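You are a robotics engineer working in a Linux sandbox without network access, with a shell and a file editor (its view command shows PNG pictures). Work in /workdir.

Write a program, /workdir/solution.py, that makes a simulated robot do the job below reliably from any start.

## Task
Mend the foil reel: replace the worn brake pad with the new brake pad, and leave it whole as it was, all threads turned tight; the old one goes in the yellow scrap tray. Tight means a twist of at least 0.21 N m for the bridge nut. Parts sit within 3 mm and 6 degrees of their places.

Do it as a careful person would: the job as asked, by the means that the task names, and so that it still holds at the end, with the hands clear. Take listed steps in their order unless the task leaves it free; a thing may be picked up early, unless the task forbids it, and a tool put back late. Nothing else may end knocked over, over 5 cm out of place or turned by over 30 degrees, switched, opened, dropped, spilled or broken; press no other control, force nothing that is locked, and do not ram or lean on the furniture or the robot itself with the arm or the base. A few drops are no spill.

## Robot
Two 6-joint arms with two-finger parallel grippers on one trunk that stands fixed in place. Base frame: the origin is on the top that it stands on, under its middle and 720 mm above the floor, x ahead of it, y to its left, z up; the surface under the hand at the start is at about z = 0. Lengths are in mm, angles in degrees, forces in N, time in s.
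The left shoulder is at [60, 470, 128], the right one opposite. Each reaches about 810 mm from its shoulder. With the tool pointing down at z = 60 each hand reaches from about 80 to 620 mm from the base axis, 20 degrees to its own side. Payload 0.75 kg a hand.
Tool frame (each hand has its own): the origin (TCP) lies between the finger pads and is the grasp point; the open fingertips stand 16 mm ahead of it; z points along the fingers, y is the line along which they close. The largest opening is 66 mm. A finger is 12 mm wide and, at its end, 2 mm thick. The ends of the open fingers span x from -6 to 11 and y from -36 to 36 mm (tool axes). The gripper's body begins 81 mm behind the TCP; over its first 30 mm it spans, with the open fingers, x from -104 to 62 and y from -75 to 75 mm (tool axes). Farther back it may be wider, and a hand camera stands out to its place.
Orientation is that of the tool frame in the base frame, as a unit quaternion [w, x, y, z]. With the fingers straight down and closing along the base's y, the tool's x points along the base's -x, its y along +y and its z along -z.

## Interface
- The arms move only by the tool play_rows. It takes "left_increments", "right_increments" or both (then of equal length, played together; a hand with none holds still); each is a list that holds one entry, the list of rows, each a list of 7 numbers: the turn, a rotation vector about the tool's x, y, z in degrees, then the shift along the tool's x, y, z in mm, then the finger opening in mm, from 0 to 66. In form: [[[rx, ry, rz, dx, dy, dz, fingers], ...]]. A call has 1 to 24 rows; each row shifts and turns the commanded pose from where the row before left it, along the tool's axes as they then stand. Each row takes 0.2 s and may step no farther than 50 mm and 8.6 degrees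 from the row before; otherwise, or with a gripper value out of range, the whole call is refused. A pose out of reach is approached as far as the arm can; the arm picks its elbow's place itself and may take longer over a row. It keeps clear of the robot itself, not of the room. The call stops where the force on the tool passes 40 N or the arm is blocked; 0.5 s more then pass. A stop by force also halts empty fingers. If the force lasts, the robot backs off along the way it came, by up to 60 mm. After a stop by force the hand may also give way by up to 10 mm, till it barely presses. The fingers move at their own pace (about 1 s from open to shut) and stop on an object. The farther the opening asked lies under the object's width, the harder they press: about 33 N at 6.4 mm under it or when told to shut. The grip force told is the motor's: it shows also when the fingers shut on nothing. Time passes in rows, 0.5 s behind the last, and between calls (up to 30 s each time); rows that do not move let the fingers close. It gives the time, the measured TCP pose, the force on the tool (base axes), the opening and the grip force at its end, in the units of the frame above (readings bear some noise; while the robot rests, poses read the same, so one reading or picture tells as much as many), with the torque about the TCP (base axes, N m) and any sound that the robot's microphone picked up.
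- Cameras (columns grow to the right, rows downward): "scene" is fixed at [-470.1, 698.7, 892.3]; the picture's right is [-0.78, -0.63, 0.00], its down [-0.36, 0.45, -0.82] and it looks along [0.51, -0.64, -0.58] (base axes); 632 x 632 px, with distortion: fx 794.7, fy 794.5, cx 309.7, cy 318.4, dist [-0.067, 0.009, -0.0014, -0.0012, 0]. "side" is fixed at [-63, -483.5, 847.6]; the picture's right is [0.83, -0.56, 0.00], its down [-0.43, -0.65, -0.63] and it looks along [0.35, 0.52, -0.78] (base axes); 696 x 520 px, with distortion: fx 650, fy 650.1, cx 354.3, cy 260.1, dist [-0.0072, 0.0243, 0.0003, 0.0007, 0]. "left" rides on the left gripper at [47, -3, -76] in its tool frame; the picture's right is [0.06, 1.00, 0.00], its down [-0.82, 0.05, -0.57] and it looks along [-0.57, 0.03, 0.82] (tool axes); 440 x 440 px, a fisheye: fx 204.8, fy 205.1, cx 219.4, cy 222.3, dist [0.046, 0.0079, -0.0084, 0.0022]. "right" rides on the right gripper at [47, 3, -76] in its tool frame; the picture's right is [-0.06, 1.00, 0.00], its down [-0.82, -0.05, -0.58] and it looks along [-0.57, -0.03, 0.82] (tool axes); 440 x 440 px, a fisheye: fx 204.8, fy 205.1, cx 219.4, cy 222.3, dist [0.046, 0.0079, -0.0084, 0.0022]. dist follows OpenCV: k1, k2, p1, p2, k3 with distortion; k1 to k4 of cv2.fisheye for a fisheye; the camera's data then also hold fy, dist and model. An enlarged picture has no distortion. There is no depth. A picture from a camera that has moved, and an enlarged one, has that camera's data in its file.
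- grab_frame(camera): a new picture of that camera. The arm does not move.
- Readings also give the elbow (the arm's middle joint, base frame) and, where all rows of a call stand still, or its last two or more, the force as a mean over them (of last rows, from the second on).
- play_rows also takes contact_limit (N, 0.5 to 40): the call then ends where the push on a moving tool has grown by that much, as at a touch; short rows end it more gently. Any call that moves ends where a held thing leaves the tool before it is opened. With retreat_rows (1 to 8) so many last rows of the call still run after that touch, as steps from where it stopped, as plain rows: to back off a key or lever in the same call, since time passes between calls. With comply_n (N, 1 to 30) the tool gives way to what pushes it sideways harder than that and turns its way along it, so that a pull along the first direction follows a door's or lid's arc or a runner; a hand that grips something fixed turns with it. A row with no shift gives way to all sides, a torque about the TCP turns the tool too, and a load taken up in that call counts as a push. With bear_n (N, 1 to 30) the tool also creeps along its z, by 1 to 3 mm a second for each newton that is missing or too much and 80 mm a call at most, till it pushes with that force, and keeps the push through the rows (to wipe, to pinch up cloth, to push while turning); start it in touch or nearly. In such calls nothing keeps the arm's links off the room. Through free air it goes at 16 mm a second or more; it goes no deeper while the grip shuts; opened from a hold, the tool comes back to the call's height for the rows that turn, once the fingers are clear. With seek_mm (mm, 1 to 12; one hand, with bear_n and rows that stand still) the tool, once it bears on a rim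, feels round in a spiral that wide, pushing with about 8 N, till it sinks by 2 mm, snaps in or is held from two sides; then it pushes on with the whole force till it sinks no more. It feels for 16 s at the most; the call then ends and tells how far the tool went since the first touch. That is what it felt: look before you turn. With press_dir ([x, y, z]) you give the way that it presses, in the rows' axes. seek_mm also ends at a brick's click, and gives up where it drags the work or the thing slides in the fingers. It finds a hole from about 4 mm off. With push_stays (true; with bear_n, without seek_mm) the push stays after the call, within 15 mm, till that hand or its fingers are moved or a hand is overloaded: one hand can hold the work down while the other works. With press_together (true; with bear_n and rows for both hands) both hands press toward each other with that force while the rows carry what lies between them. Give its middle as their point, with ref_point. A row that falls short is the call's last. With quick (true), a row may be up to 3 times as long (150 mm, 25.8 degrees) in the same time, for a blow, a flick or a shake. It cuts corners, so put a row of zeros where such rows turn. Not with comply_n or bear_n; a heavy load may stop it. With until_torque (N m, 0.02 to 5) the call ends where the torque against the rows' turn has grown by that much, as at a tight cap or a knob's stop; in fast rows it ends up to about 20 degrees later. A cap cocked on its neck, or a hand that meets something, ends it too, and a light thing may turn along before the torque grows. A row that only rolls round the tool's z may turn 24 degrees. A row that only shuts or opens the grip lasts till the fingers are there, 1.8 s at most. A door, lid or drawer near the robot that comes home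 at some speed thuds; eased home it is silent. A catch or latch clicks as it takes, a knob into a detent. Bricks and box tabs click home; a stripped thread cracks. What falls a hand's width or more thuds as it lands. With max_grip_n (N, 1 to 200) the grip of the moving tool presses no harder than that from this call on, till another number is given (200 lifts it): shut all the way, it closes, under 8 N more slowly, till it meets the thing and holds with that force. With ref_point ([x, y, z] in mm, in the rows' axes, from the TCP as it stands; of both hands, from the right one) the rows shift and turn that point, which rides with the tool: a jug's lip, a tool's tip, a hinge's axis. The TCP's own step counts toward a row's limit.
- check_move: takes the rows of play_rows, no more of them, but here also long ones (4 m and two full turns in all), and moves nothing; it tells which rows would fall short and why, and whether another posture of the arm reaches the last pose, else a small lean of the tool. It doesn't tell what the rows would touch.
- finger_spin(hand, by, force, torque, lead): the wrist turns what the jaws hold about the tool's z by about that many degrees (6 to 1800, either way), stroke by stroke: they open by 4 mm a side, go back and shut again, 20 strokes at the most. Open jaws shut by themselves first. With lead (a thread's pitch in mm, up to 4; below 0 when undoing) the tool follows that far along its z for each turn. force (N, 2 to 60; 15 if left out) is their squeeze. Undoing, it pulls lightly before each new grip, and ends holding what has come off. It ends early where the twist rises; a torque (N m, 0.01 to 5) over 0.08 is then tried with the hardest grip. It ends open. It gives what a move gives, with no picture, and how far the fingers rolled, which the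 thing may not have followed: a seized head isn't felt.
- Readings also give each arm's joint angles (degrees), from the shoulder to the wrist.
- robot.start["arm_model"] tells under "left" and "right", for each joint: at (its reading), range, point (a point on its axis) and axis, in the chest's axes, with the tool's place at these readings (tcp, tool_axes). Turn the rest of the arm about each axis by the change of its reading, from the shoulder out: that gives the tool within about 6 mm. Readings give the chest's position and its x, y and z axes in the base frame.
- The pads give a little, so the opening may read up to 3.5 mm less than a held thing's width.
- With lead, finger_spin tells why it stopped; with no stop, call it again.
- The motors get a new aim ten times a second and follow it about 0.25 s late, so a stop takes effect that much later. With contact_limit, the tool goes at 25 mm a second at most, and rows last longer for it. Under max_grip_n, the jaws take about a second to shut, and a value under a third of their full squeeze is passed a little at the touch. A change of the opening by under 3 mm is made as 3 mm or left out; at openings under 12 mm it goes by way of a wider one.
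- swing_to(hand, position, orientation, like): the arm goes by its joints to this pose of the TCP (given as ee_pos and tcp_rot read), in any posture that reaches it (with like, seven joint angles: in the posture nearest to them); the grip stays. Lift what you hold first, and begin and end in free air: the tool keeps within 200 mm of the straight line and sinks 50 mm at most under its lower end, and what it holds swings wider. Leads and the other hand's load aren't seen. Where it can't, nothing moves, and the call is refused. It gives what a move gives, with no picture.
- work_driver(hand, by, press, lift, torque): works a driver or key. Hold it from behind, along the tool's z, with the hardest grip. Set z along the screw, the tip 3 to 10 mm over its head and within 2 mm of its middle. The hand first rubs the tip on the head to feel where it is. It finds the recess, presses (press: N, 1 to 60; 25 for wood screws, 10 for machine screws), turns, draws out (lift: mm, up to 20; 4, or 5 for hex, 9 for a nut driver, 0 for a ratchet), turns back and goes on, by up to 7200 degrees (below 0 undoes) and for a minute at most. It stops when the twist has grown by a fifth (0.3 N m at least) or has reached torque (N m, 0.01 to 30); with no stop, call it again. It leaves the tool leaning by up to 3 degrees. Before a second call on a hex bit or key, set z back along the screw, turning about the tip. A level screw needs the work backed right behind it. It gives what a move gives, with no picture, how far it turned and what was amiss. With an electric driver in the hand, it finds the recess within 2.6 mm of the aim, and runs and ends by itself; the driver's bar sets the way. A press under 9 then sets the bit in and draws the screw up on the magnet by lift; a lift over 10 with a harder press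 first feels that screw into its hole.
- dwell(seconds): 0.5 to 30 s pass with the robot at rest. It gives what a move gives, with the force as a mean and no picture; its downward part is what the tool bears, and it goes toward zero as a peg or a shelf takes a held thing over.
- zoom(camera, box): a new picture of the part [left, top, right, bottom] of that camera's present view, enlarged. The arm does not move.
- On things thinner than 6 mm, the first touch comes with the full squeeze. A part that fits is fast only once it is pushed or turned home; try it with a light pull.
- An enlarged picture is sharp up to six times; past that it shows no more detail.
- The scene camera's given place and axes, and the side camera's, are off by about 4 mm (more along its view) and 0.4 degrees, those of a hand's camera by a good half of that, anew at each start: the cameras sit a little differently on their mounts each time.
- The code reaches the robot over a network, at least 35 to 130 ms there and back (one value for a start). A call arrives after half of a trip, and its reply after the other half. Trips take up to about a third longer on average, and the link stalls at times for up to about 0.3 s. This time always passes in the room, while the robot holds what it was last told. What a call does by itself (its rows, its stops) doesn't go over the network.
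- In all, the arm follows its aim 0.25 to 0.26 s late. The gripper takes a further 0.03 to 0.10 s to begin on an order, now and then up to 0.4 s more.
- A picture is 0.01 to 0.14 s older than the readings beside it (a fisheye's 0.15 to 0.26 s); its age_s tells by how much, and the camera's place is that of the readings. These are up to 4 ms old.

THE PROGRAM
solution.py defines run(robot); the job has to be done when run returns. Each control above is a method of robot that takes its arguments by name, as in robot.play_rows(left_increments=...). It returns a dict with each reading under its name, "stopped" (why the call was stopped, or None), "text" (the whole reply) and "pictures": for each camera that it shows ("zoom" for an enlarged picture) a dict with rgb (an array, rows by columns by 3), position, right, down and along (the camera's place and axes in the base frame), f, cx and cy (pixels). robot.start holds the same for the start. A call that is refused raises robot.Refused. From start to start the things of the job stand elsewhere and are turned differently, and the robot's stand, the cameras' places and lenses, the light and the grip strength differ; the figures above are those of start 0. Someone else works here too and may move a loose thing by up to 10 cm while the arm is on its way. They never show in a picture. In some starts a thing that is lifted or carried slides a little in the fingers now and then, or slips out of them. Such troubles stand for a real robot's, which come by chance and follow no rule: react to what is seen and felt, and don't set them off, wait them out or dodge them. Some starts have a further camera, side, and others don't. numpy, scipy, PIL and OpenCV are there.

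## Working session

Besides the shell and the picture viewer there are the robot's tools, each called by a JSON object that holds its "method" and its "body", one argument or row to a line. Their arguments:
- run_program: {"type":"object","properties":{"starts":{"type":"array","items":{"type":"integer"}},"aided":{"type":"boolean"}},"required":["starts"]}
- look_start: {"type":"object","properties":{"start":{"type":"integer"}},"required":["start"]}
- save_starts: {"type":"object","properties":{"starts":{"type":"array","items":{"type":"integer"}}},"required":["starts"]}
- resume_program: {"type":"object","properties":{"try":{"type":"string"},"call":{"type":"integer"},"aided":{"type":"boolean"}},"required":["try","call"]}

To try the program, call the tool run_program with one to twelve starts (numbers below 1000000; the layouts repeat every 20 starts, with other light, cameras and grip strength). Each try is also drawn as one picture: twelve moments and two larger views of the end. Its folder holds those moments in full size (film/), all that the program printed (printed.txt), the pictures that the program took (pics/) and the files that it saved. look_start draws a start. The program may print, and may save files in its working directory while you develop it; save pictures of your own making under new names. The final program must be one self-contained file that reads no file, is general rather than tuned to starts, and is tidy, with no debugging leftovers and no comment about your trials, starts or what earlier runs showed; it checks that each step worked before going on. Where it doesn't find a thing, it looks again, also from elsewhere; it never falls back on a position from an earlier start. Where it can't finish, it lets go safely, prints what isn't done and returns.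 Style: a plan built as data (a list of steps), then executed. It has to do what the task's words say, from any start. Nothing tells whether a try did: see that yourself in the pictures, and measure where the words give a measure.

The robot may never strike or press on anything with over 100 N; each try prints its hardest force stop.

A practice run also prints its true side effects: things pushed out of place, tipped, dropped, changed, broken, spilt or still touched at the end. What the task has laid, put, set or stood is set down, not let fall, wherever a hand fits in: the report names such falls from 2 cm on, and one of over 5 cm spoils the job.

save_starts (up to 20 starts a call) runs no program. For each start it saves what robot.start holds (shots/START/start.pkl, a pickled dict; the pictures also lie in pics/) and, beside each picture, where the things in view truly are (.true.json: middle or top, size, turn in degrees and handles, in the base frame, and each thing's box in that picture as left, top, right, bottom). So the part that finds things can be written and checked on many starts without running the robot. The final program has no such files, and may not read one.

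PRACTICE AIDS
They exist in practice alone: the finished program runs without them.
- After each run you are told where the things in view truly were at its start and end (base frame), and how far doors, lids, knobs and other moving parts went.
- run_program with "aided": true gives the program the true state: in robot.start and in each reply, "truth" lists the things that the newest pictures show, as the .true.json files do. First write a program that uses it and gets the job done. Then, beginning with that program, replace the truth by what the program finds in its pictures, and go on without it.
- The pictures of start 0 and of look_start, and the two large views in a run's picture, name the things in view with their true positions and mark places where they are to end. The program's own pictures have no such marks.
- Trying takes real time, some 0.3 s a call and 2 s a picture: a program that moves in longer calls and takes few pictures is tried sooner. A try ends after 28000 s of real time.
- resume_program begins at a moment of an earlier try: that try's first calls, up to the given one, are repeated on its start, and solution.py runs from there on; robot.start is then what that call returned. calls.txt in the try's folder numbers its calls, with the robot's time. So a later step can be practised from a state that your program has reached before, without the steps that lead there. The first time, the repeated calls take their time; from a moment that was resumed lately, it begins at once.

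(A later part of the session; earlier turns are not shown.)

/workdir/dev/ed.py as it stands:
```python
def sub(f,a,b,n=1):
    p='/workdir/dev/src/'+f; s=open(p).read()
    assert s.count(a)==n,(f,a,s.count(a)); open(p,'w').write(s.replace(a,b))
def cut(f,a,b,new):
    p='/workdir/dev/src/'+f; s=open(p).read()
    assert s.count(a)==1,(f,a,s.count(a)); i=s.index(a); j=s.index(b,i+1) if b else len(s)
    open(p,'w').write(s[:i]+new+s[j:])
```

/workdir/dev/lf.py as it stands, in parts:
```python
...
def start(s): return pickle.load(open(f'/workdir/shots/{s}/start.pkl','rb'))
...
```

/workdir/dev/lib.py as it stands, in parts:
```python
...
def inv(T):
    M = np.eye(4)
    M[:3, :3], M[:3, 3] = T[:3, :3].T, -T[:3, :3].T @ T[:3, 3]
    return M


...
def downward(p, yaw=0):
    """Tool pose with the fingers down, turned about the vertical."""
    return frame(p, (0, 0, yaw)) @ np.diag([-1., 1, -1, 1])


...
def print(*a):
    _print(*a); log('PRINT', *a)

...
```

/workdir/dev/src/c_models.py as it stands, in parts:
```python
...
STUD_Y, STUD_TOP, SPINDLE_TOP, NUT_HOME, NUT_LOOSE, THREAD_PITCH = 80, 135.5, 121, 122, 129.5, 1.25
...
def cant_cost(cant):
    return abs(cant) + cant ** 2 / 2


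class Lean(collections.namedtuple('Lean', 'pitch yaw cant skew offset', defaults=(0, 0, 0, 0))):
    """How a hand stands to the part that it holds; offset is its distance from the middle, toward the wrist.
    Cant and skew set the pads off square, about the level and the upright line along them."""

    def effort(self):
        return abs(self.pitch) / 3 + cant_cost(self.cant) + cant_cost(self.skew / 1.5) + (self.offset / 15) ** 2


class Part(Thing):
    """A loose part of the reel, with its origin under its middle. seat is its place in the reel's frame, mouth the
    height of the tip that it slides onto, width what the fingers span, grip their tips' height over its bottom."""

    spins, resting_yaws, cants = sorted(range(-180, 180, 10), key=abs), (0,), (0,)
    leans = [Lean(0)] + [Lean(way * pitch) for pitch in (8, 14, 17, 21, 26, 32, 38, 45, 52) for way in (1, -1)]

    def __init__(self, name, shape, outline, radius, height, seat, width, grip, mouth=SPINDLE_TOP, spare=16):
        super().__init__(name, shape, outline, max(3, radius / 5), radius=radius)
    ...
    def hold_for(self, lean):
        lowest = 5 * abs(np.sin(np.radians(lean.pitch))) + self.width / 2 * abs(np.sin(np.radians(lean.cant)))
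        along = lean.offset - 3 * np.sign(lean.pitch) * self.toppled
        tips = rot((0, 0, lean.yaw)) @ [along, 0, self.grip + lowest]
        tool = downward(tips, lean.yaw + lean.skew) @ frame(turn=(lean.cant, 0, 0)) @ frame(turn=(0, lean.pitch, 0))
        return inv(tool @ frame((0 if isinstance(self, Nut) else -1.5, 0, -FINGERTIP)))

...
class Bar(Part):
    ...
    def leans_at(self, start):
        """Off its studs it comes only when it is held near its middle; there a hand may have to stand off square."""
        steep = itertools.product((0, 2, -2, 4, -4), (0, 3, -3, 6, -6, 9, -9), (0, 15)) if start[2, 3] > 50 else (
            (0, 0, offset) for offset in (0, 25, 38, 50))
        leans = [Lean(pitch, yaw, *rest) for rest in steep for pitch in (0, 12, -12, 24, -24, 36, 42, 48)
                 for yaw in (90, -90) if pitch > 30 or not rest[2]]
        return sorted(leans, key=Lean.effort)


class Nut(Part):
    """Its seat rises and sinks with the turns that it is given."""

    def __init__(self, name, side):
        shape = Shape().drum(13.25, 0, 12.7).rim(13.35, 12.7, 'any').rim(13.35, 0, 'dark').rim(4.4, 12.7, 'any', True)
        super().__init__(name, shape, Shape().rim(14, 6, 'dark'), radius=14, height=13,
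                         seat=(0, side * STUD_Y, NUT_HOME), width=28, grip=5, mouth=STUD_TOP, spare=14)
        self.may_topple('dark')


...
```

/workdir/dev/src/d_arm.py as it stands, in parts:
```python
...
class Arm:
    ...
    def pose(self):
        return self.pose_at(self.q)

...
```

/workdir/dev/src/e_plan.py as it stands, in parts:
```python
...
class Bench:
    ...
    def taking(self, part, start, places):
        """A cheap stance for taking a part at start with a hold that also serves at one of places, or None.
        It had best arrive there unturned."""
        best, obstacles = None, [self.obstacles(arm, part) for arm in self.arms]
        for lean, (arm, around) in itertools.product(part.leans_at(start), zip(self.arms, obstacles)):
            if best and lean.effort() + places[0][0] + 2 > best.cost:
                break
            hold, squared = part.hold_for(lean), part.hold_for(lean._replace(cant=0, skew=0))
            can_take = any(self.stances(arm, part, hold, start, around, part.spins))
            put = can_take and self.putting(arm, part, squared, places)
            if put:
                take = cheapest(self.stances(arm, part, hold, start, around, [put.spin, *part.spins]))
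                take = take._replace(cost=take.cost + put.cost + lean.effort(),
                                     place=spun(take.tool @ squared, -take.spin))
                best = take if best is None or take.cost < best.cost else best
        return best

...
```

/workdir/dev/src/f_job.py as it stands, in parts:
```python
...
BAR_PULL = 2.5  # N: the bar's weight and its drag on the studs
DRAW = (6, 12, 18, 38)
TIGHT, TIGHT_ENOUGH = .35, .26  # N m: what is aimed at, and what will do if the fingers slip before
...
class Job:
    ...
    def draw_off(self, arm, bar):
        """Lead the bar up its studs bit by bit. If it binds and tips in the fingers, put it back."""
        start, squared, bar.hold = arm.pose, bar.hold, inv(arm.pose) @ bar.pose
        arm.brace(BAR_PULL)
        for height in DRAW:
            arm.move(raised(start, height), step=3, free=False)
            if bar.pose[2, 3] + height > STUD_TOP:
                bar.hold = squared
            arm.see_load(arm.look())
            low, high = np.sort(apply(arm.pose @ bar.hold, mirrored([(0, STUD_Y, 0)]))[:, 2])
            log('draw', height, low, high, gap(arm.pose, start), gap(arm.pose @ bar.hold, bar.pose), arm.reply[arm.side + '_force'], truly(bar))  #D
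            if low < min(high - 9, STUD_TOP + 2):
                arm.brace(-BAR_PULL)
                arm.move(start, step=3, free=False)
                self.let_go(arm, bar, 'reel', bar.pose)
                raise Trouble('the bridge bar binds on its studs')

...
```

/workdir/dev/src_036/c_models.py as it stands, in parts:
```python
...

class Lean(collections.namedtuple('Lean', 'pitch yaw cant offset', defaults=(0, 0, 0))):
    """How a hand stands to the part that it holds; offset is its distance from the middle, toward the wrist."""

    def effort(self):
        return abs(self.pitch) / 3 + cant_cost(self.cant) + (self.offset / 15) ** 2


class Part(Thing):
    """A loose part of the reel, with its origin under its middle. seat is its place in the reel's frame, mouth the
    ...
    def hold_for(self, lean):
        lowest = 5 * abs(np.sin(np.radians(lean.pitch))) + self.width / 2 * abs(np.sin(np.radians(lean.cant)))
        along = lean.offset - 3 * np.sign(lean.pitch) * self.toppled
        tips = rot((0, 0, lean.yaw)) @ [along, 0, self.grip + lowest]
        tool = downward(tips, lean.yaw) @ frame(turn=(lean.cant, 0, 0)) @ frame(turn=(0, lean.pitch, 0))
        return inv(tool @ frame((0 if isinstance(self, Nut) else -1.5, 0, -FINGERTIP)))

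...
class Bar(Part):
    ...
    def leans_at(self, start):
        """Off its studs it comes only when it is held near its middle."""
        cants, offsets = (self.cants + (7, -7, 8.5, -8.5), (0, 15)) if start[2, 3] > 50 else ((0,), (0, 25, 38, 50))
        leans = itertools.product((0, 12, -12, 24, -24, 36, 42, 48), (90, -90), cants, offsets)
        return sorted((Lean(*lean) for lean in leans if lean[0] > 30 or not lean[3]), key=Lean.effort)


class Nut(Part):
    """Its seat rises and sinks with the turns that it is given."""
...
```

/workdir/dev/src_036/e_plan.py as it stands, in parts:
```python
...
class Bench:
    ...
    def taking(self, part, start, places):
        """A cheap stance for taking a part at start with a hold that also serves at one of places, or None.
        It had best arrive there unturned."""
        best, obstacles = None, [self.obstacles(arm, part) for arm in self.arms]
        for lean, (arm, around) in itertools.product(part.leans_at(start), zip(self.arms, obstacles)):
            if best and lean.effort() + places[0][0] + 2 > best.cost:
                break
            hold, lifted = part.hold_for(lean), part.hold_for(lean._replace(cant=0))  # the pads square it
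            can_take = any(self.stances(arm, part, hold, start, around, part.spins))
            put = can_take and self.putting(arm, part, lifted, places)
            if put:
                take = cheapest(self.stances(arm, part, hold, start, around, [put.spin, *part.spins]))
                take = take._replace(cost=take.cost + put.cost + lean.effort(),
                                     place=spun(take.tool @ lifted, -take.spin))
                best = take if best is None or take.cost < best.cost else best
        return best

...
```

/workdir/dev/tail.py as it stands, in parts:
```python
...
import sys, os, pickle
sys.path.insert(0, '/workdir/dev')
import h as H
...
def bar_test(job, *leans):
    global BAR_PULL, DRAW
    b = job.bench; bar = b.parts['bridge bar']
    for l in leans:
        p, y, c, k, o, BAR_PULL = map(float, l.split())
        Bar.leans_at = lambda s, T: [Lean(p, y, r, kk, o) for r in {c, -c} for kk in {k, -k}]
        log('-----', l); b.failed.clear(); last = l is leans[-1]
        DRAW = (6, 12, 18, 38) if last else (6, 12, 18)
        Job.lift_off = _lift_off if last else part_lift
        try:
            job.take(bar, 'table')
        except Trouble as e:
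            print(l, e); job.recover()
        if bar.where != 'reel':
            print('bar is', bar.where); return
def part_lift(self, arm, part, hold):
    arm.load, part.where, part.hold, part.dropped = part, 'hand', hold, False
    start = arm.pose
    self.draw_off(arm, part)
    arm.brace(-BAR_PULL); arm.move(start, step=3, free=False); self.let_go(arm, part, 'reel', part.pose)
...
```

```bash
cd /workdir; cat runs/037_start179/log.txt | grep -v '^#[0-9]* learn' | cut -c1-250; python - <<'EOF'
import numpy as np
np.set_printoptions(precision=2,suppress=True,linewidth=200)
d=np.loadtxt('/workdir/runs/037_start179/give.txt')
for r in d: print(int(r[0]),int(r[1]),int(r[2]),r[3:9],r[9:15],r[15:21])
EOF
```

```text
#223 ----- 42 -90 4 0 0 2.5
#223 take bridge bar right 59.48 0 -89.89 42.15 [75.7 -0.7 113.1 27.3 28.9 153.5]
#224 way 1 1 [11, 1] [39.9, 10.8]
#232 at [-0.7 -0.3 0.4 -0.2 0.3 -0.0]
#233 clamp bridge bar 29.90 28.30
#235 load bridge bar [0.5 -0.1 -0.3 -0.2 -0.1 0.2] [128.0 0.5 118.5 0.2 0.2 -0.2] T[([130.0, 1.0, 124.0], -90.0, 0)] sup 0.80 n 135
#235 draw 6 118.21 118.73 [-0.2 0.5 6.7 0.4 0.4 -0.4] [0.2 0.5 6.5 0.2 0.2 -0.3] [-0.2, 1.6, -6.3] T[([130.0, 1.0, 124.0], -90.0, 0)]
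#237 load bridge bar [0.0 -0.1 0.3 -0.2 -0.1 0.1] [128.0 0.5 124.9 0.0 0.1 -0.1] T[([130.0, 1.0, 130.0], -90.0, 0)] sup 0.83 n 135
#237 draw 12 124.88 124.95 [-0.4 0.6 12.8 0.4 0.3 -0.4] [0.1 0.5 12.9 0.0 0.1 -0.2] [-0.6, 1.1, -6.2] T[([130.0, 1.0, 130.0], -90.0, 0)]
#239 load bridge bar [0.0 0.0 -0.0 -0.1 -0.1 -0.0] [128.2 0.7 131.0 -0.1 -0.0 -0.1] T[([130.0, 1.0, 136.0], -90.0, 0)] sup 0.83 n 135
#239 draw 18 130.82 131.11 [-0.2 0.8 18.9 0.3 0.3 -0.4] [0.4 0.7 19.0 -0.1 -0.0 -0.2] [0.3, 0.6, -6.5] T[([130.0, 1.0, 136.0], -90.0, 0)]
#243 tip bridge bar [-0.1 -0.3 -0.1 -0.4 -0.7 0.5] T[([130.0, 0.0, 117.0], -90.0, 0)] sup 0.84 n 131
#243 ----- 42 -90 0 6 0 2.5
#243 take bridge bar right 44.80 0 -83.89 42.00 [74.9 -0.3 112.6 29.6 30.3 143.9]
#252 at [-0.5 0.5 -0.6 0.3 -0.0 0.0]
#253 clamp bridge bar 30.40 32.10
#255 load bridge bar [-0.3 -0.5 -1.6 -2.0 -0.2 1.1] [127.4 0.2 114.3 -1.9 0.7 0.6] T[([130.0, 0.0, 121.0], -89.0, 2)] sup 0.81 n 131
#255 draw 6 111.72 116.93 [-0.0 0.6 3.9 0.2 0.9 -0.6] [-0.4 0.2 2.3 -1.9 0.6 0.5] [0.2, 1.8, -8.5] T[([130.0, 0.0, 121.0], -89.0, 2)]
#257 load bridge bar [0.1 -0.4 0.5 -1.2 -0.1 0.4] [127.2 -0.5 120.5 -2.8 0.6 0.6] T[([130.0, 0.0, 126.0], -89.0, 3)] sup 0.81 n 129
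#257 draw 12 116.58 124.49 [-0.3 0.2 9.5 0.4 1.0 -1.0] [-0.6 -0.5 8.5 -2.8 0.6 0.5] [0.8, 3.2, -7.5] T[([130.0, 0.0, 126.0], -89.0, 3)]
#259 load bridge bar [0.2 -0.5 -1.2 -5.4 -0.4 0.8] [128.9 0.3 128.1 -8.1 -0.2 1.6] T[([131.0, 1.0, 134.0], -88.0, 8)] sup 0.80 n 124
#259 draw 18 116.80 139.31 [1.1 1.5 18.2 0.5 0.5 -0.9] [1.0 0.3 16.1 -8.1 -0.2 1.5] [2.9, 5.0, -7.9] T[([131.0, 1.0, 134.0], -88.0, 8)]
#263 tip bridge bar [1.4 0.6 -1.6 0.3 2.1 0.8] T[([133.0, 1.0, 130.0], -88.0, 12)] sup 0.47 n 128
#263 PRINT 42 -90 0 6 0 2.5 the bridge bar binds on its studs
#264 ----- 42 -90 2 3 15 2.5
#264 take bridge bar right 41.23 0 -86.89 42.04 [74.5 -2.9 115.7 29.9 29.8 146.7]
#271 at [0.6 -0.3 -0.5 -0.0 -0.3 -0.3]
#272 clamp bridge bar 29.10 27.90
#274 load bridge bar [1.5 -0.2 11.5 -10.1 1.0 1.1] [128.5 0.3 126.7 -9.9 1.8 0.7] T[([131.0, 1.0, 132.0], -89.0, 13)] sup 0.74 n 152
#274 draw 6 112.94 140.47 [-1.0 0.4 3.2 0.1 0.7 -0.6] [0.7 0.2 14.7 -9.9 1.8 0.6] [1.6, 4.2, -8.8] T[([131.0, 1.0, 132.0], -89.0, 13)]
#278 tip bridge bar [1.3 -0.1 12.2 -8.3 2.9 0.8] T[([132.0, 1.0, 129.0], -89.0, 12)] sup 0.79 n 141
#278 PRINT 42 -90 2 3 15 2.5 the bridge bar is not on its seat
#279 PRINT bar is astray
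#279 PRINT stopped as asked cpu 4
224 -1 0 [ 0.76 -0.37 -0.48  0.25  0.33  0.56] [ 0.12  1.01  0.72  0.11 -0.44  0.06] [ 0.75  0.18 -0.32  0.3   0.53  0.51]
226 -1 0 [ 0.73  0.45 -0.99 -0.18 -0.22  1.47] [-0.1  -0.5   1.59 -0.26  0.96 -0.08] [ 0.75  0.18 -0.64 -0.13 -0.14  1.07]
228 -1 0 [ 0.79  0.46 -0.15 -1.   -0.19  1.56] [ 0.55 -1.5  -1.42  0.23 -0.2   0.01] [ 0.75  0.18 -0.51 -0.95 -0.14  1.16]
230 -1 0 [ 0.41 -0.67 -0.14 -0.26 -0.06  1.05] [-0.56  0.86 -1.81  0.05 -1.23 -0.04] [ 0.68 -0.04 -0.49 -0.31 -0.14  1.16]
231 -1 0 [ 0.37 -0.45 -0.39 -0.48  0.21  1.06] [-0.33  0.5  -1.89  0.17 -0.98  0.03] [ 0.64 -0.04 -0.49 -0.43  0.13  1.16]
232 -1 0 [ 0.37  0.62 -0.04 -0.35 -0.33  0.49] [ 0.31 -1.17 -1.2   0.16 -0.17 -0.  ] [ 0.64 -0.   -0.39 -0.4  -0.25  0.89]
233 -1 0 [ 0.29  0.6  -0.15  0.32  0.16  0.27] [-0.1  -1.77 -1.15  0.06 -0.12 -0.04] [ 0.64 -0.   -0.39 -0.4  -0.25  0.89]
234 -1 1 [ 0.31 -0.8  -1.19 -0.45 -0.08  1.25] [ 0.24  2.85  1.97 -0.23  0.39 -0.07] [ 0.64 -0.26 -0.64  0.12 -0.62  0.89]
236 -1 1 [ 0.32 -0.77 -1.14 -0.26 -0.12  1.04] [ 0.34  2.78  2.09 -0.16  0.47 -0.01] [ 0.64 -0.26 -0.64  0.12 -0.62  0.89]
238 -1 1 [ 0.34 -0.81 -1.11 -0.19 -0.11  0.97] [-0.07  2.98  2.36 -0.32  0.51 -0.06] [ 0.64 -0.26 -0.64  0.12 -0.62  0.89]
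240 -1 1 [ 0.36  0.7  -0.21 -0.66 -0.21  1.1 ] [ 0.14 -1.5  -0.92  0.09 -0.02  0.  ] [ 0.64 -0.   -0.39 -0.41 -0.22  0.89]
241 -1 0 [ 0.42  0.59 -0.18 -0.03 -0.31  0.82] [-0.23 -0.99 -0.36 -0.03  0.03 -0.04] [ 0.64 -0.   -0.39 -0.41 -0.22  0.89]
242 -1 0 [ 0.41 -0.45 -0.98 -0.09 -0.06  0.71] [-0.18  2.27  1.82 -0.22  0.36 -0.  ] [ 0.64 -0.   -0.64 -0.14 -0.14  0.89]
244 -1 0 [ 0.08  0.63 -0.92  0.77  0.01 -0.64] [ 1.35 -0.33  1.67  0.08  1.1   0.01] [ 0.35  0.01 -0.64  0.72 -0.07 -0.24]
246 -1 0 [ 0.09  0.67 -0.26  0.4   0.01  0.23] [ 0.62 -1.79 -1.49  0.27 -0.17  0.  ] [ 0.35  0.05 -0.61  0.45 -0.07 -0.17]
248 -1 0 [ 0.18  0.48 -0.15  0.55 -0.31  0.5 ] [ 0.19 -0.77 -0.04 -0.05  0.1  -0.07] [ 0.35  0.05 -0.51  0.5  -0.23  0.1 ]
249 -1 0 [ 0.88  0.4   0.19  0.14 -0.68  0.48] [ 0.1  -1.22 -1.31  0.23 -0.24  0.06] [ 0.61  0.05 -0.16  0.19 -0.6   0.1 ]
250 -1 0 [ 0.96 -0.58 -0.05  0.06 -0.32  0.72] [-0.47  0.56 -1.87  0.16 -0.97  0.03] [ 0.69  0.04 -0.16  0.11 -0.4   0.32]
251 -1 0 [ 1.02 -0.62 -0.2   0.14 -0.46  0.69] [-1.39  1.19 -0.59 -0.15 -0.82 -0.02] [ 0.75 -0.   -0.16  0.11 -0.4   0.32]
252 -1 0 [ 0.91 -0.71 -0.17  0.02 -0.3   0.85] [-0.44  1.21 -0.48 -0.07 -0.49 -0.06] [ 0.75 -0.09 -0.16  0.07 -0.39  0.45]
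253 -1 0 [ 0.95 -0.52 -0.26 -0.53 -0.13  0.86] [-0.84  0.03 -1.97  0.22 -1.15  0.17] [ 0.75 -0.09 -0.16  0.07 -0.39  0.45]
254 -1 1 [ 1.11 -1.22 -1.02 -0.71 -0.18  1.24] [-0.41  3.9   2.75 -0.15  0.21  0.27] [ 0.75 -0.34 -0.41  0.66 -0.71  0.45]
256 -1 1 [ 1.1  -1.07 -1.42 -1.2   0.3   1.32] [-0.66  3.48  1.98 -0.09 -0.12  0.31] [ 0.75 -0.34 -0.41  0.66 -0.71  0.45]
258 -1 1 [ 1.14 -1.01 -0.98 -0.36  0.17  0.8 ] [-1.24  3.75  1.56 -0.33 -0.42  0.1 ] [ 0.75 -0.34 -0.41  0.66 -0.71  0.45]
260 -1 1 [ 1.37  1.91  0.37 -1.15 -0.25  0.99] [-0.92 -8.32 -4.17  0.55 -0.54  0.23] [ 0.75 -0.09 -0.16  0.05 -0.35  0.45]
261 -1 0 [ 1.    0.57  0.04  0.23 -0.32  0.58] [-0.84 -0.68 -0.78 -0.05 -0.49 -0.02] [ 0.75 -0.09 -0.16  0.05 -0.35  0.45]
262 -1 0 [ 0.81 -0.33 -1.11 -0.28 -0.    1.06] [-0.42  2.09  1.49 -0.32  0.16 -0.07] [ 0.75 -0.09 -0.76 -0.23 -0.08  0.66]
264 -1 0 [ 0.77 -0.33 -0.89 -0.05 -0.23  0.82] [ 0.11  1.84  1.62 -0.2   0.4  -0.04] [ 0.75 -0.09 -0.76 -0.1  -0.15  0.66]
265 -1 0 [ 0.35 -0.51 -0.   -0.19 -0.01  1.5 ] [-0.02  0.58 -1.81  0.06 -1.09 -0.12] [ 0.62 -0.09 -0.35 -0.14 -0.09  1.1 ]
267 -1 0 [ 0.41  0.57  0.03 -0.31 -0.48  0.89] [ 0.26 -1.39 -1.29  0.19 -0.19  0.02] [ 0.62 -0.05 -0.32 -0.26 -0.4   1.1 ]
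269 -1 0 [ 0.78  0.64  0.11 -1.01 -1.13  1.74] [ 0.7  -1.31 -1.05  0.19  0.05 -0.01] [ 0.62  0.02 -0.24 -0.96 -1.05  1.34]
270 -1 0 [ 1.05  0.71  0.01  0.38 -0.61  0.49] [-0.23 -0.48 -0.65 -0.02 -0.19 -0.07] [ 0.78  0.09 -0.24  0.33 -0.69  0.9 ]
271 -1 0 [ 0.95  0.69 -0.06  0.69 -0.43  0.15] [-0.28 -1.68 -1.64  0.16 -0.42  0.04] [ 0.78  0.09 -0.24  0.65 -0.51  0.55]
272 -1 0 [ 0.9   0.68 -0.09  0.69 -0.22  0.09] [-0.53 -2.39 -1.42 -0.04 -0.27 -0.11] [ 0.78  0.09 -0.24  0.65 -0.51  0.55]
273 -1 1 [ 0.82 -1.02 -1.3  -0.26 -0.06  1.35] [-0.4   4.05  2.18 -0.37  0.14 -0.05] [ 0.78 -0.15 -0.48  1.2  -0.84  0.55]
275 -1 1 [ 1.05  0.75 -0.07 -0.61 -0.53  0.97] [-0.41 -3.09 -2.49  0.23 -0.51  0.03] [ 0.78  0.09 -0.24  0.64 -0.51  0.55]
276 -1 0 [ 0.86  0.7  -0.2   0.36 -0.38  0.32] [-0.65 -0.86 -0.86 -0.03 -0.3  -0.04] [ 0.78  0.09 -0.24  0.64 -0.51  0.55]
277 -1 0 [ 0.76 -0.13 -1.26  0.25  0.19  0.53] [-0.39  1.83  1.4  -0.25  0.17 -0.03] [ 0.78  0.09 -0.91  0.3   0.11  0.55]
279 -1 0 [ 0.73 -0.21 -1.05  0.68  0.02  0.06] [-0.39  1.87  1.5  -0.28  0.17 -0.05] [ 0.78  0.09 -0.91  0.63  0.1   0.46]
```

View /workdir/runs/037_start179/film.png

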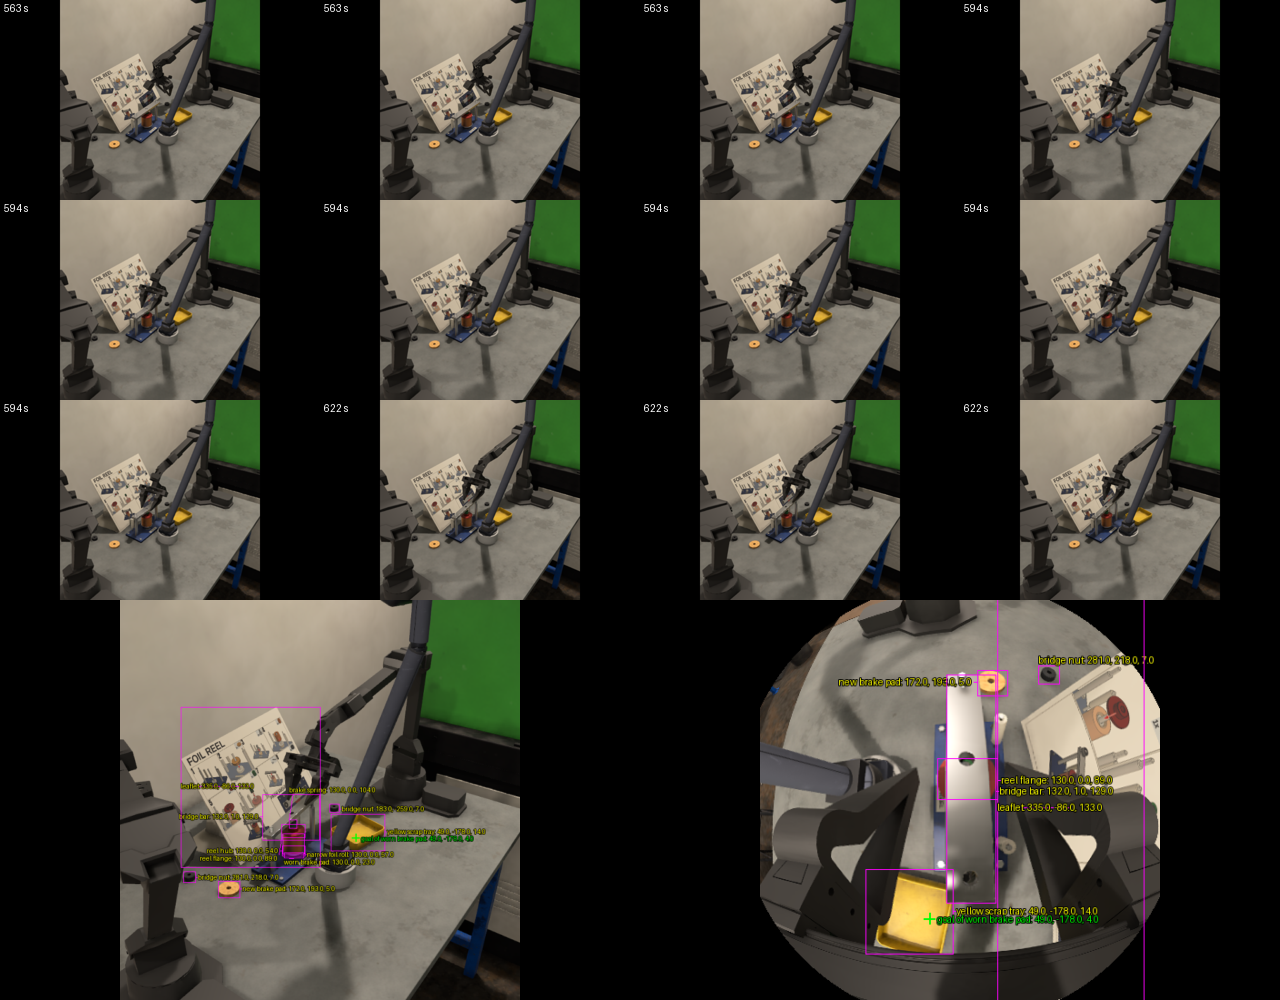

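```bash
cd /workdir; cat > /tmp/e10.py <<'EOF'
import sys; sys.path.insert(0,'/workdir/dev')
from ed import *
cut('c_models.py',"class Lean(collections","class Part(Thing)",'''class Lean(collections.namedtuple('Lean', 'pitch yaw cant offset', defaults=(0, 0, 0))):
    """How a hand stands to the part that it holds; offset is its distance from the middle, toward the wrist."""

    def effort(self):
        return abs(self.pitch) / 3 + cant_cost(self.cant) + (self.offset / 15) ** 2


''')
sub('c_models.py',"tool = downward(tips, lean.yaw + lean.skew) @","tool = downward(tips, lean.yaw) @")
cut('c_models.py','''        """Off its studs it comes only''',"class Nut(Part)",'''        """Off its studs it comes only when it is held near its middle."""
        cants, offsets = (self.cants + (7, -7, 8.5, -8.5), (0, 15)) if start[2, 3] > 50 else ((0,), (0, 25, 38, 50))
        leans = itertools.product((0, 12, -12, 24, -24, 36, 42, 48), (90, -90), cants, offsets)
        return sorted((Lean(*lean) for lean in leans if lean[0] > 30 or not lean[3]), key=Lean.effort)


''')
sub('e_plan.py',"part.hold_for(lean._replace(cant=0, skew=0))","part.hold_for(lean._replace(cant=0))  # the pads square it")
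sub('f_job.py',"        start, squared, bar.hold = arm.pose, bar.hold, inv(arm.pose) @ bar.pose\n","        start = arm.pose\n")
sub('f_job.py',"""            if bar.pose[2, 3] + height > STUD_TOP:
                bar.hold = squared
""","")
sub('f_job.py',"high - 9","high - 7")
sub('f_job.py',"(6, 12, 18, 38)","(5, 10, 15, 19, 38)")
EOF
python /tmp/e10.py
sed -i 's/p, y, c, k, o, BAR_PULL/p, y, c, o, BAR_PULL/; s/\[Lean(p, y, r, kk, o) for r in {c, -c} for kk in {k, -k}\]/[Lean(p, y, r, o) for r in {c, -c}]/; s/DRAW = (6, 12, 18, 38) if last else (6, 12, 18)/DRAW = (5, 10, 15, 19, 38) if last else (5, 10, 15, 19)/' dev/tail.py
python dev/build.py resume=/workdir/runs/033_start179/ck_03.pkl stop=3 patch="job.bar_test('42 -90 5.5 0 2.5','42 -90 7 0 2.5','48 90 5.5 15 2.5','48 90 7 15 2.5','48 90 4 25 2.5','48 90 4 38 2.5','42 90 8.5 0 2.5','42 -90 0 50 2.5','42 90 4 50 2.5','48 90 5.5 25 2.50')" && python -c "
import sys; sys.path.insert(0,'dev'); import lib"
```

```text
(no output)
```

{"method": "resume_program", "body": {
  "try": "033_start179",
  "call": 223,
  "aided": true
}}

```text
start 179: the program ran to its end; ended at 767 s after 184 calls; force stops 0; side effects: fr bridge is still touched; picture: runs/038_start179/film.png
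truly, at the start (base frame, mm): new brake pad middle [172.0, 193.0, 5.0], turned -96.0 degrees; reel hub middle [130.0, 0.0, 54.0], turned -90.0 degrees; narrow foil roll middle [130.0, 0.0, 57.0], turned -90.0 degrees; reel flange middle [130.0, 0.0, 89.0], turned -90.0 degrees; brake spring middle [130.0, 0.0, 104.0], turned -90.0 degrees; bridge bar middle [130.0, 0.0, 117.0], turned -90.0 degrees; bridge nut middle [130.0, 80.0, 129.0], turned -90.0 degrees; bridge nut middle [130.0, -80.0, 129.0], turned -90.0 degrees; worn brake pad middle [130.0, 0.0, 23.0], turned -90.0 degrees; yellow scrap tray top [49.0, -178.0, 4.0], turned -101.0 degrees; leaflet middle [335.0, -86.0, 133.0], turned -83.0 degrees; yellow scrap tray middle [49.0, -178.0, 14.0], turned -101.0 degrees
truly, at the end (base frame, mm): new brake pad middle [172.0, 193.0, 5.0], turned -96.0 degrees; reel hub middle [130.0, 0.0, 54.0], turned -90.0 degrees; narrow foil roll middle [130.0, 0.0, 57.0], turned -90.0 degrees; reel flange middle [130.0, 0.0, 89.0], turned -90.0 degrees; brake spring middle [130.0, 0.0, 104.0], turned -90.0 degrees; bridge bar middle [131.0, 2.0, 157.0], turned -89.0 degrees; bridge nut middle [281.0, 218.0, 7.0], turned 50.0 degrees; bridge nut middle [183.0, -259.0, 7.0], turned -34.0 degrees; worn brake pad middle [130.0, 0.0, 23.0], turned -90.0 degrees; yellow scrap tray top [49.0, -178.0, 4.0], turned -101.0 degrees; leaflet middle [335.0, -86.0, 133.0], turned -83.0 degrees; yellow scrap tray middle [49.0, -178.0, 14.0], turned -101.0 degrees
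48 90 5.5 15 2.5 there is no way to bring the bridge bar to the table
48 90 7 15 2.5 the bridge bar binds on its studs
48 90 4 25 2.5 there is no way to bring the bridge bar to the table
48 90 4 38 2.5 the bridge bar binds on its studs
bar is hand
stopped as asked cpu 12
```

```bash
cd /workdir; cat runs/038_start179/log.txt | grep -v '^#[0-9]* \(learn\|load\|way\)' | cut -c1-250
```

```text
#223 ----- 42 -90 5.5 0 2.5
#223 take bridge bar right 53.52 0 -89.89 42.29 [75.0 -0.5 112.9 29.9 29.8 151.7]
#233 at [0.2 0.1 -0.2 0.1 0.1 0.0]
#234 clamp bridge bar 30.20 29.80
#236 draw 5 116.42 116.61 [-0.1 0.4 5.5 0.0 0.1 -0.1] [-0.7 0.6 4.5 0.1 5.2 0.2] [0.9, 0.8, -7.1] T[([130.0, 1.0, 122.0], -90.0, 1)]
#238 draw 10 121.04 121.89 [-0.1 0.5 10.2 0.0 0.1 -0.0] [-0.7 0.6 9.5 -0.3 5.0 0.3] [1.0, 0.7, -7.0] T[([130.0, 1.0, 127.0], -90.0, 2)]
#240 draw 15 126.07 126.77 [-0.2 0.7 15.4 -0.0 0.1 -0.0] [-0.8 0.9 14.4 -0.3 4.9 0.2] [1.2, 0.6, -6.8] T[([130.0, 1.0, 132.0], -90.0, 2)]
#242 draw 19 130.48 131.07 [-0.2 0.3 19.6 0.0 0.0 -0.1] [-0.7 0.4 18.8 -0.2 4.6 0.1] [1.0, 0.2, -5.9] T[([130.0, 0.0, 136.0], -90.0, 2)]
#246 tip bridge bar [-0.0 -0.3 -0.1 -0.3 -0.8 0.5] T[([130.0, 0.0, 117.0], -90.0, 0)] sup 0.84 n 130
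#246 ----- 42 -90 7 0 2.5
#246 take bridge bar right 62.67 0 -89.89 42.47 [74.1 -0.2 112.3 32.5 31.3 149.9]
#255 at [-1.1 0.0 -0.9 -0.1 0.1 0.2]
#256 clamp bridge bar 29.90 29.90
#258 draw 5 117.12 118.70 [-0.2 0.8 6.7 0.4 0.4 -0.4] [-1.4 1.3 5.9 0.6 7.0 -0.3] [0.3, 1.1, -6.8] T[([130.0, 1.0, 124.0], -90.0, 0)]
#260 draw 10 121.94 122.27 [0.1 0.8 11.1 0.2 0.4 -0.5] [-1.2 1.1 10.1 0.1 6.8 -0.3] [-0.1, -0.5, -7.2] T[([130.0, 1.0, 128.0], -90.0, 0)]
#262 draw 15 128.44 128.61 [0.0 0.6 16.9 0.5 0.5 -0.3] [-1.2 0.8 16.5 -0.1 6.6 -0.1] [0.9, 0.8, -5.9] T[([130.0, 1.0, 134.0], -90.0, 0)]
#264 draw 19 131.58 131.61 [-0.2 0.8 20.2 0.3 0.6 -0.4] [-1.5 1.1 19.6 -0.0 6.4 -0.3] [0.1, -0.5, -6.1] T[([130.0, 1.0, 138.0], -90.0, 1)]
#268 tip bridge bar [-0.5 -0.3 0.1 -0.4 -0.9 0.2] T[([129.0, 0.0, 117.0], -90.0, 0)] sup 0.83 n 128
#268 ----- 48 90 5.5 15 2.5
#268 PRINT 48 90 5.5 15 2.5 there is no way to bring the bridge bar to the table
#268 ----- 48 90 7 15 2.5
#268 take bridge bar left 65.06 0 90.11 48.38 [75.1 -3.6 120.6 42.2 22.0 134.9]
#280 at [1.3 0.3 0.1 -0.4 -0.2 0.6]
#281 clamp bridge bar 29.40 28.00
#283 draw 5 115.96 116.35 [-0.4 -0.3 4.2 -0.0 0.1 0.4] [-1.0 -0.4 4.2 0.1 6.6 0.3] [-1.1, -2.7, -4.5] T[([130.0, 0.0, 122.0], -90.0, 2)]
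#285 draw 10 119.16 120.81 [-0.4 0.5 8.2 0.4 0.1 0.4] [-1.0 0.5 8.0 0.6 6.4 0.2] [-0.2, -7.6, -9.4] T[([130.0, 1.0, 125.0], -90.0, 2)]
#287 draw 15 121.22 126.36 [-0.0 0.7 12.3 0.5 0.2 0.5] [-0.6 0.7 11.8 1.8 6.2 0.3] [-0.2, -5.0, -7.6] T[([130.0, 1.0, 129.0], -90.0, 3)]
#289 draw 19 121.47 132.58 [0.3 0.3 16.2 0.5 0.0 0.8] [-0.2 0.6 15.0 4.0 5.9 0.1] [0.1, -6.1, -7.7] T[([131.0, 0.0, 132.0], -90.0, 5)]
#293 tip bridge bar [-0.5 0.2 -0.2 0.2 -0.8 -0.0] T[([130.0, 0.0, 117.0], -90.0, 0)] sup 0.82 n 128
#293 PRINT 48 90 7 15 2.5 the bridge bar binds on its studs
#294 ----- 48 90 4 25 2.5
#294 PRINT 48 90 4 25 2.5 there is no way to bring the bridge bar to the table
#294 ----- 48 90 4 38 2.5
#294 take bridge bar left 52.79 0 90.11 48.13 [75.2 -8.1 125.5 38.4 20.0 136.1]
#304 at [-0.8 0.0 0.1 -0.3 -0.2 -0.5]
#305 clamp bridge bar 29.60 26.70
#307 draw 5 111.57 114.74 [-0.1 0.3 2.7 0.5 0.2 0.7] [-1.1 0.4 1.2 1.1 3.8 0.2] [0.2, -4.9, -6.7] T[([130.0, 1.0, 119.0], -90.0, 1)]
#309 draw 10 114.81 119.69 [0.6 0.1 7.3 0.5 -0.4 0.2] [-0.8 0.1 5.3 1.8 3.1 -0.6] [0.6, -7.9, -8.6] T[([130.0, 0.0, 123.0], -90.0, 2)]
#311 draw 15 118.95 127.41 [1.3 -0.1 14.0 0.4 0.0 0.9] [0.1 0.0 11.2 3.0 3.4 -0.1] [0.0, -7.9, -7.2] T[([131.0, 0.0, 129.0], -90.0, 3)]
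#315 tip bridge bar [-0.7 0.4 -0.2 0.3 -0.5 -0.2] T[([129.0, 1.0, 117.0], -90.0, 0)] sup 0.82 n 129
#315 PRINT 48 90 4 38 2.5 the bridge bar binds on its studs
#316 ----- 42 90 8.5 0 2.5
#316 take bridge bar left 82.60 0 90.11 42.69 [75.4 0.6 112.4 29.7 30.1 148.4]
#326 at [0.5 1.2 -1.4 0.2 0.0 -0.0]
#327 clamp bridge bar 30.20 31.20
#329 draw 5 116.13 116.95 [-1.1 -0.8 5.6 -0.2 0.2 0.1] [-2.2 -0.2 4.5 -0.3 8.5 -0.2] [0.9, -0.1, -6.8] T[([129.0, 0.0, 123.0], -90.0, 0)]
#331 draw 10 121.28 121.92 [-1.4 -0.7 10.6 -0.2 0.6 0.2] [-2.7 0.0 9.6 0.2 8.7 -0.1] [0.0, 0.8, -7.4] T[([129.0, 0.0, 128.0], -90.0, 1)]
#333 draw 15 125.55 126.12 [-1.2 -0.4 14.3 -0.2 0.5 0.1] [-2.4 0.5 13.8 0.2 8.4 -0.1] [-0.9, 0.1, -6.5] T[([129.0, 0.0, 131.0], -90.0, 1)]
#335 draw 19 129.71 130.55 [-1.2 0.1 18.6 -0.1 0.5 0.1] [-2.3 0.9 18.1 0.3 8.1 -0.1] [-0.2, -0.4, -7.6] T[([129.0, 1.0, 136.0], -90.0, 1)]
#339 tip bridge bar [0.3 0.0 -0.5 0.1 -0.8 -0.3] T[([130.0, 0.0, 117.0], -90.0, 0)] sup 0.82 n 124
#339 ----- 42 -90 0 50 2.5
#339 take bridge bar right 50.96 0 -89.89 42.00 [75.3 -9.8 123.4 23.5 26.5 153.7]
#350 at [0.3 0.6 1.2 0.3 -0.2 -0.1]
#351 clamp bridge bar 29.40 28.00
#353 draw 5 118.21 118.61 [-0.7 0.7 6.3 0.3 0.7 -0.3] [-0.4 0.5 6.4 0.1 0.4 -0.3] [0.2, 0.9, -6.5] T[([130.0, 1.0, 124.0], -90.0, 1)]
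#355 draw 10 122.88 122.93 [-0.9 1.0 10.6 0.3 0.7 -0.4] [-0.4 0.6 10.9 0.0 0.4 -0.4] [1.2, 0.4, -6.3] T[([130.0, 1.0, 128.0], -91.0, 1)]
#357 draw 15 126.53 126.82 [-1.0 0.7 14.5 0.4 0.7 -0.5] [-0.5 0.5 14.7 0.1 0.4 -0.4] [1.6, 0.7, -6.6] T[([130.0, 1.0, 132.0], -91.0, 1)]
#359 draw 19 130.37 130.52 [-0.9 1.1 18.4 0.2 0.7 -0.5] [-0.4 0.8 18.4 -0.1 0.3 -0.4] [2.0, 1.1, -6.5] T[([130.0, 1.0, 135.0], -91.0, 1)]
#363 tip bridge bar [-0.6 -0.2 -0.5 0.1 -0.6 0.2] T[([130.0, 0.0, 117.0], -90.0, 0)] sup 0.84 n 129
#363 ----- 42 90 4 50 2.5
#363 take bridge bar left 58.25 0 90.11 42.15 [75.2 -8.7 122.9 25.4 27.3 148.7]
#374 at [0.5 -0.1 -0.7 0.2 -0.2 -0.3]
#375 clamp bridge bar 29.40 27.60
#377 draw 5 112.73 114.71 [-0.2 0.3 2.9 0.1 0.4 0.7] [-1.1 0.2 1.7 0.7 4.2 0.4] [1.0, 0.0, -7.7] T[([130.0, 0.0, 120.0], -90.0, 1)]
#379 draw 10 116.79 120.12 [0.0 0.7 7.9 -0.2 0.5 0.9] [-0.9 0.4 6.5 1.2 4.2 0.3] [0.4, -1.1, -8.4] T[([130.0, 1.0, 124.0], -90.0, 2)]
#381 draw 15 121.31 125.99 [-0.2 0.4 13.5 0.0 0.8 0.6] [-1.5 0.2 11.7 1.7 4.3 -0.0] [-0.2, -0.4, -7.6] T[([129.0, 0.0, 129.0], -90.0, 2)]
#383 draw 19 123.92 129.58 [-0.1 0.5 16.9 0.2 0.6 1.0] [-1.0 0.5 14.8 2.0 3.9 0.3] [1.3, -1.4, -7.9] T[([130.0, 1.0, 133.0], -90.0, 2)]
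#387 tip bridge bar [-0.8 0.2 -0.4 0.3 -0.7 -0.2] T[([129.0, 0.0, 117.0], -90.0, 0)] sup 0.81 n 129
#387 ----- 48 90 5.5 25 2.50
#387 take bridge bar left 55.75 0 90.11 48.24 [75.1 -5.6 122.9 40.1 20.9 135.7]
#394 at [-0.6 0.2 -1.3 0.1 -0.4 -0.4]
#395 clamp bridge bar 29.90 30.30
#397 draw 5 116.66 116.67 [-0.0 0.1 4.9 -0.3 0.3 0.6] [-1.4 -0.0 4.7 -0.0 4.9 0.3] [1.0, -2.6, -5.9] T[([130.0, 1.0, 122.0], -90.0, 0)]
#399 draw 10 119.54 120.66 [0.3 0.6 8.4 -0.2 0.4 0.8] [-1.0 0.6 8.1 0.4 4.7 0.3] [0.3, -4.1, -7.4] T[([130.0, 1.0, 125.0], -90.0, 1)]
#401 draw 15 122.95 125.08 [-0.1 0.7 12.4 -0.2 0.5 0.7] [-1.5 0.6 12.0 0.7 4.6 0.2] [-1.3, -2.3, -6.1] T[([130.0, 1.0, 130.0], -90.0, 1)]
#403 draw 19 128.03 129.64 [0.3 0.6 17.2 -0.3 0.5 0.9] [-0.9 0.5 16.8 0.6 4.4 0.4] [-0.3, -4.3, -7.8] T[([130.0, 1.0, 134.0], -90.0, 1)]
#405 draw 38 146.48 148.63 [-0.6 1.8 36.0 -0.1 0.5 0.8] [-2.0 1.8 35.6 0.8 4.1 0.1] [-0.5, -1.3, -5.9] T[([129.0, 2.0, 153.0], -90.0, 1)]
#407 PRINT bar is hand
#407 PRINT stopped as asked cpu 12
```

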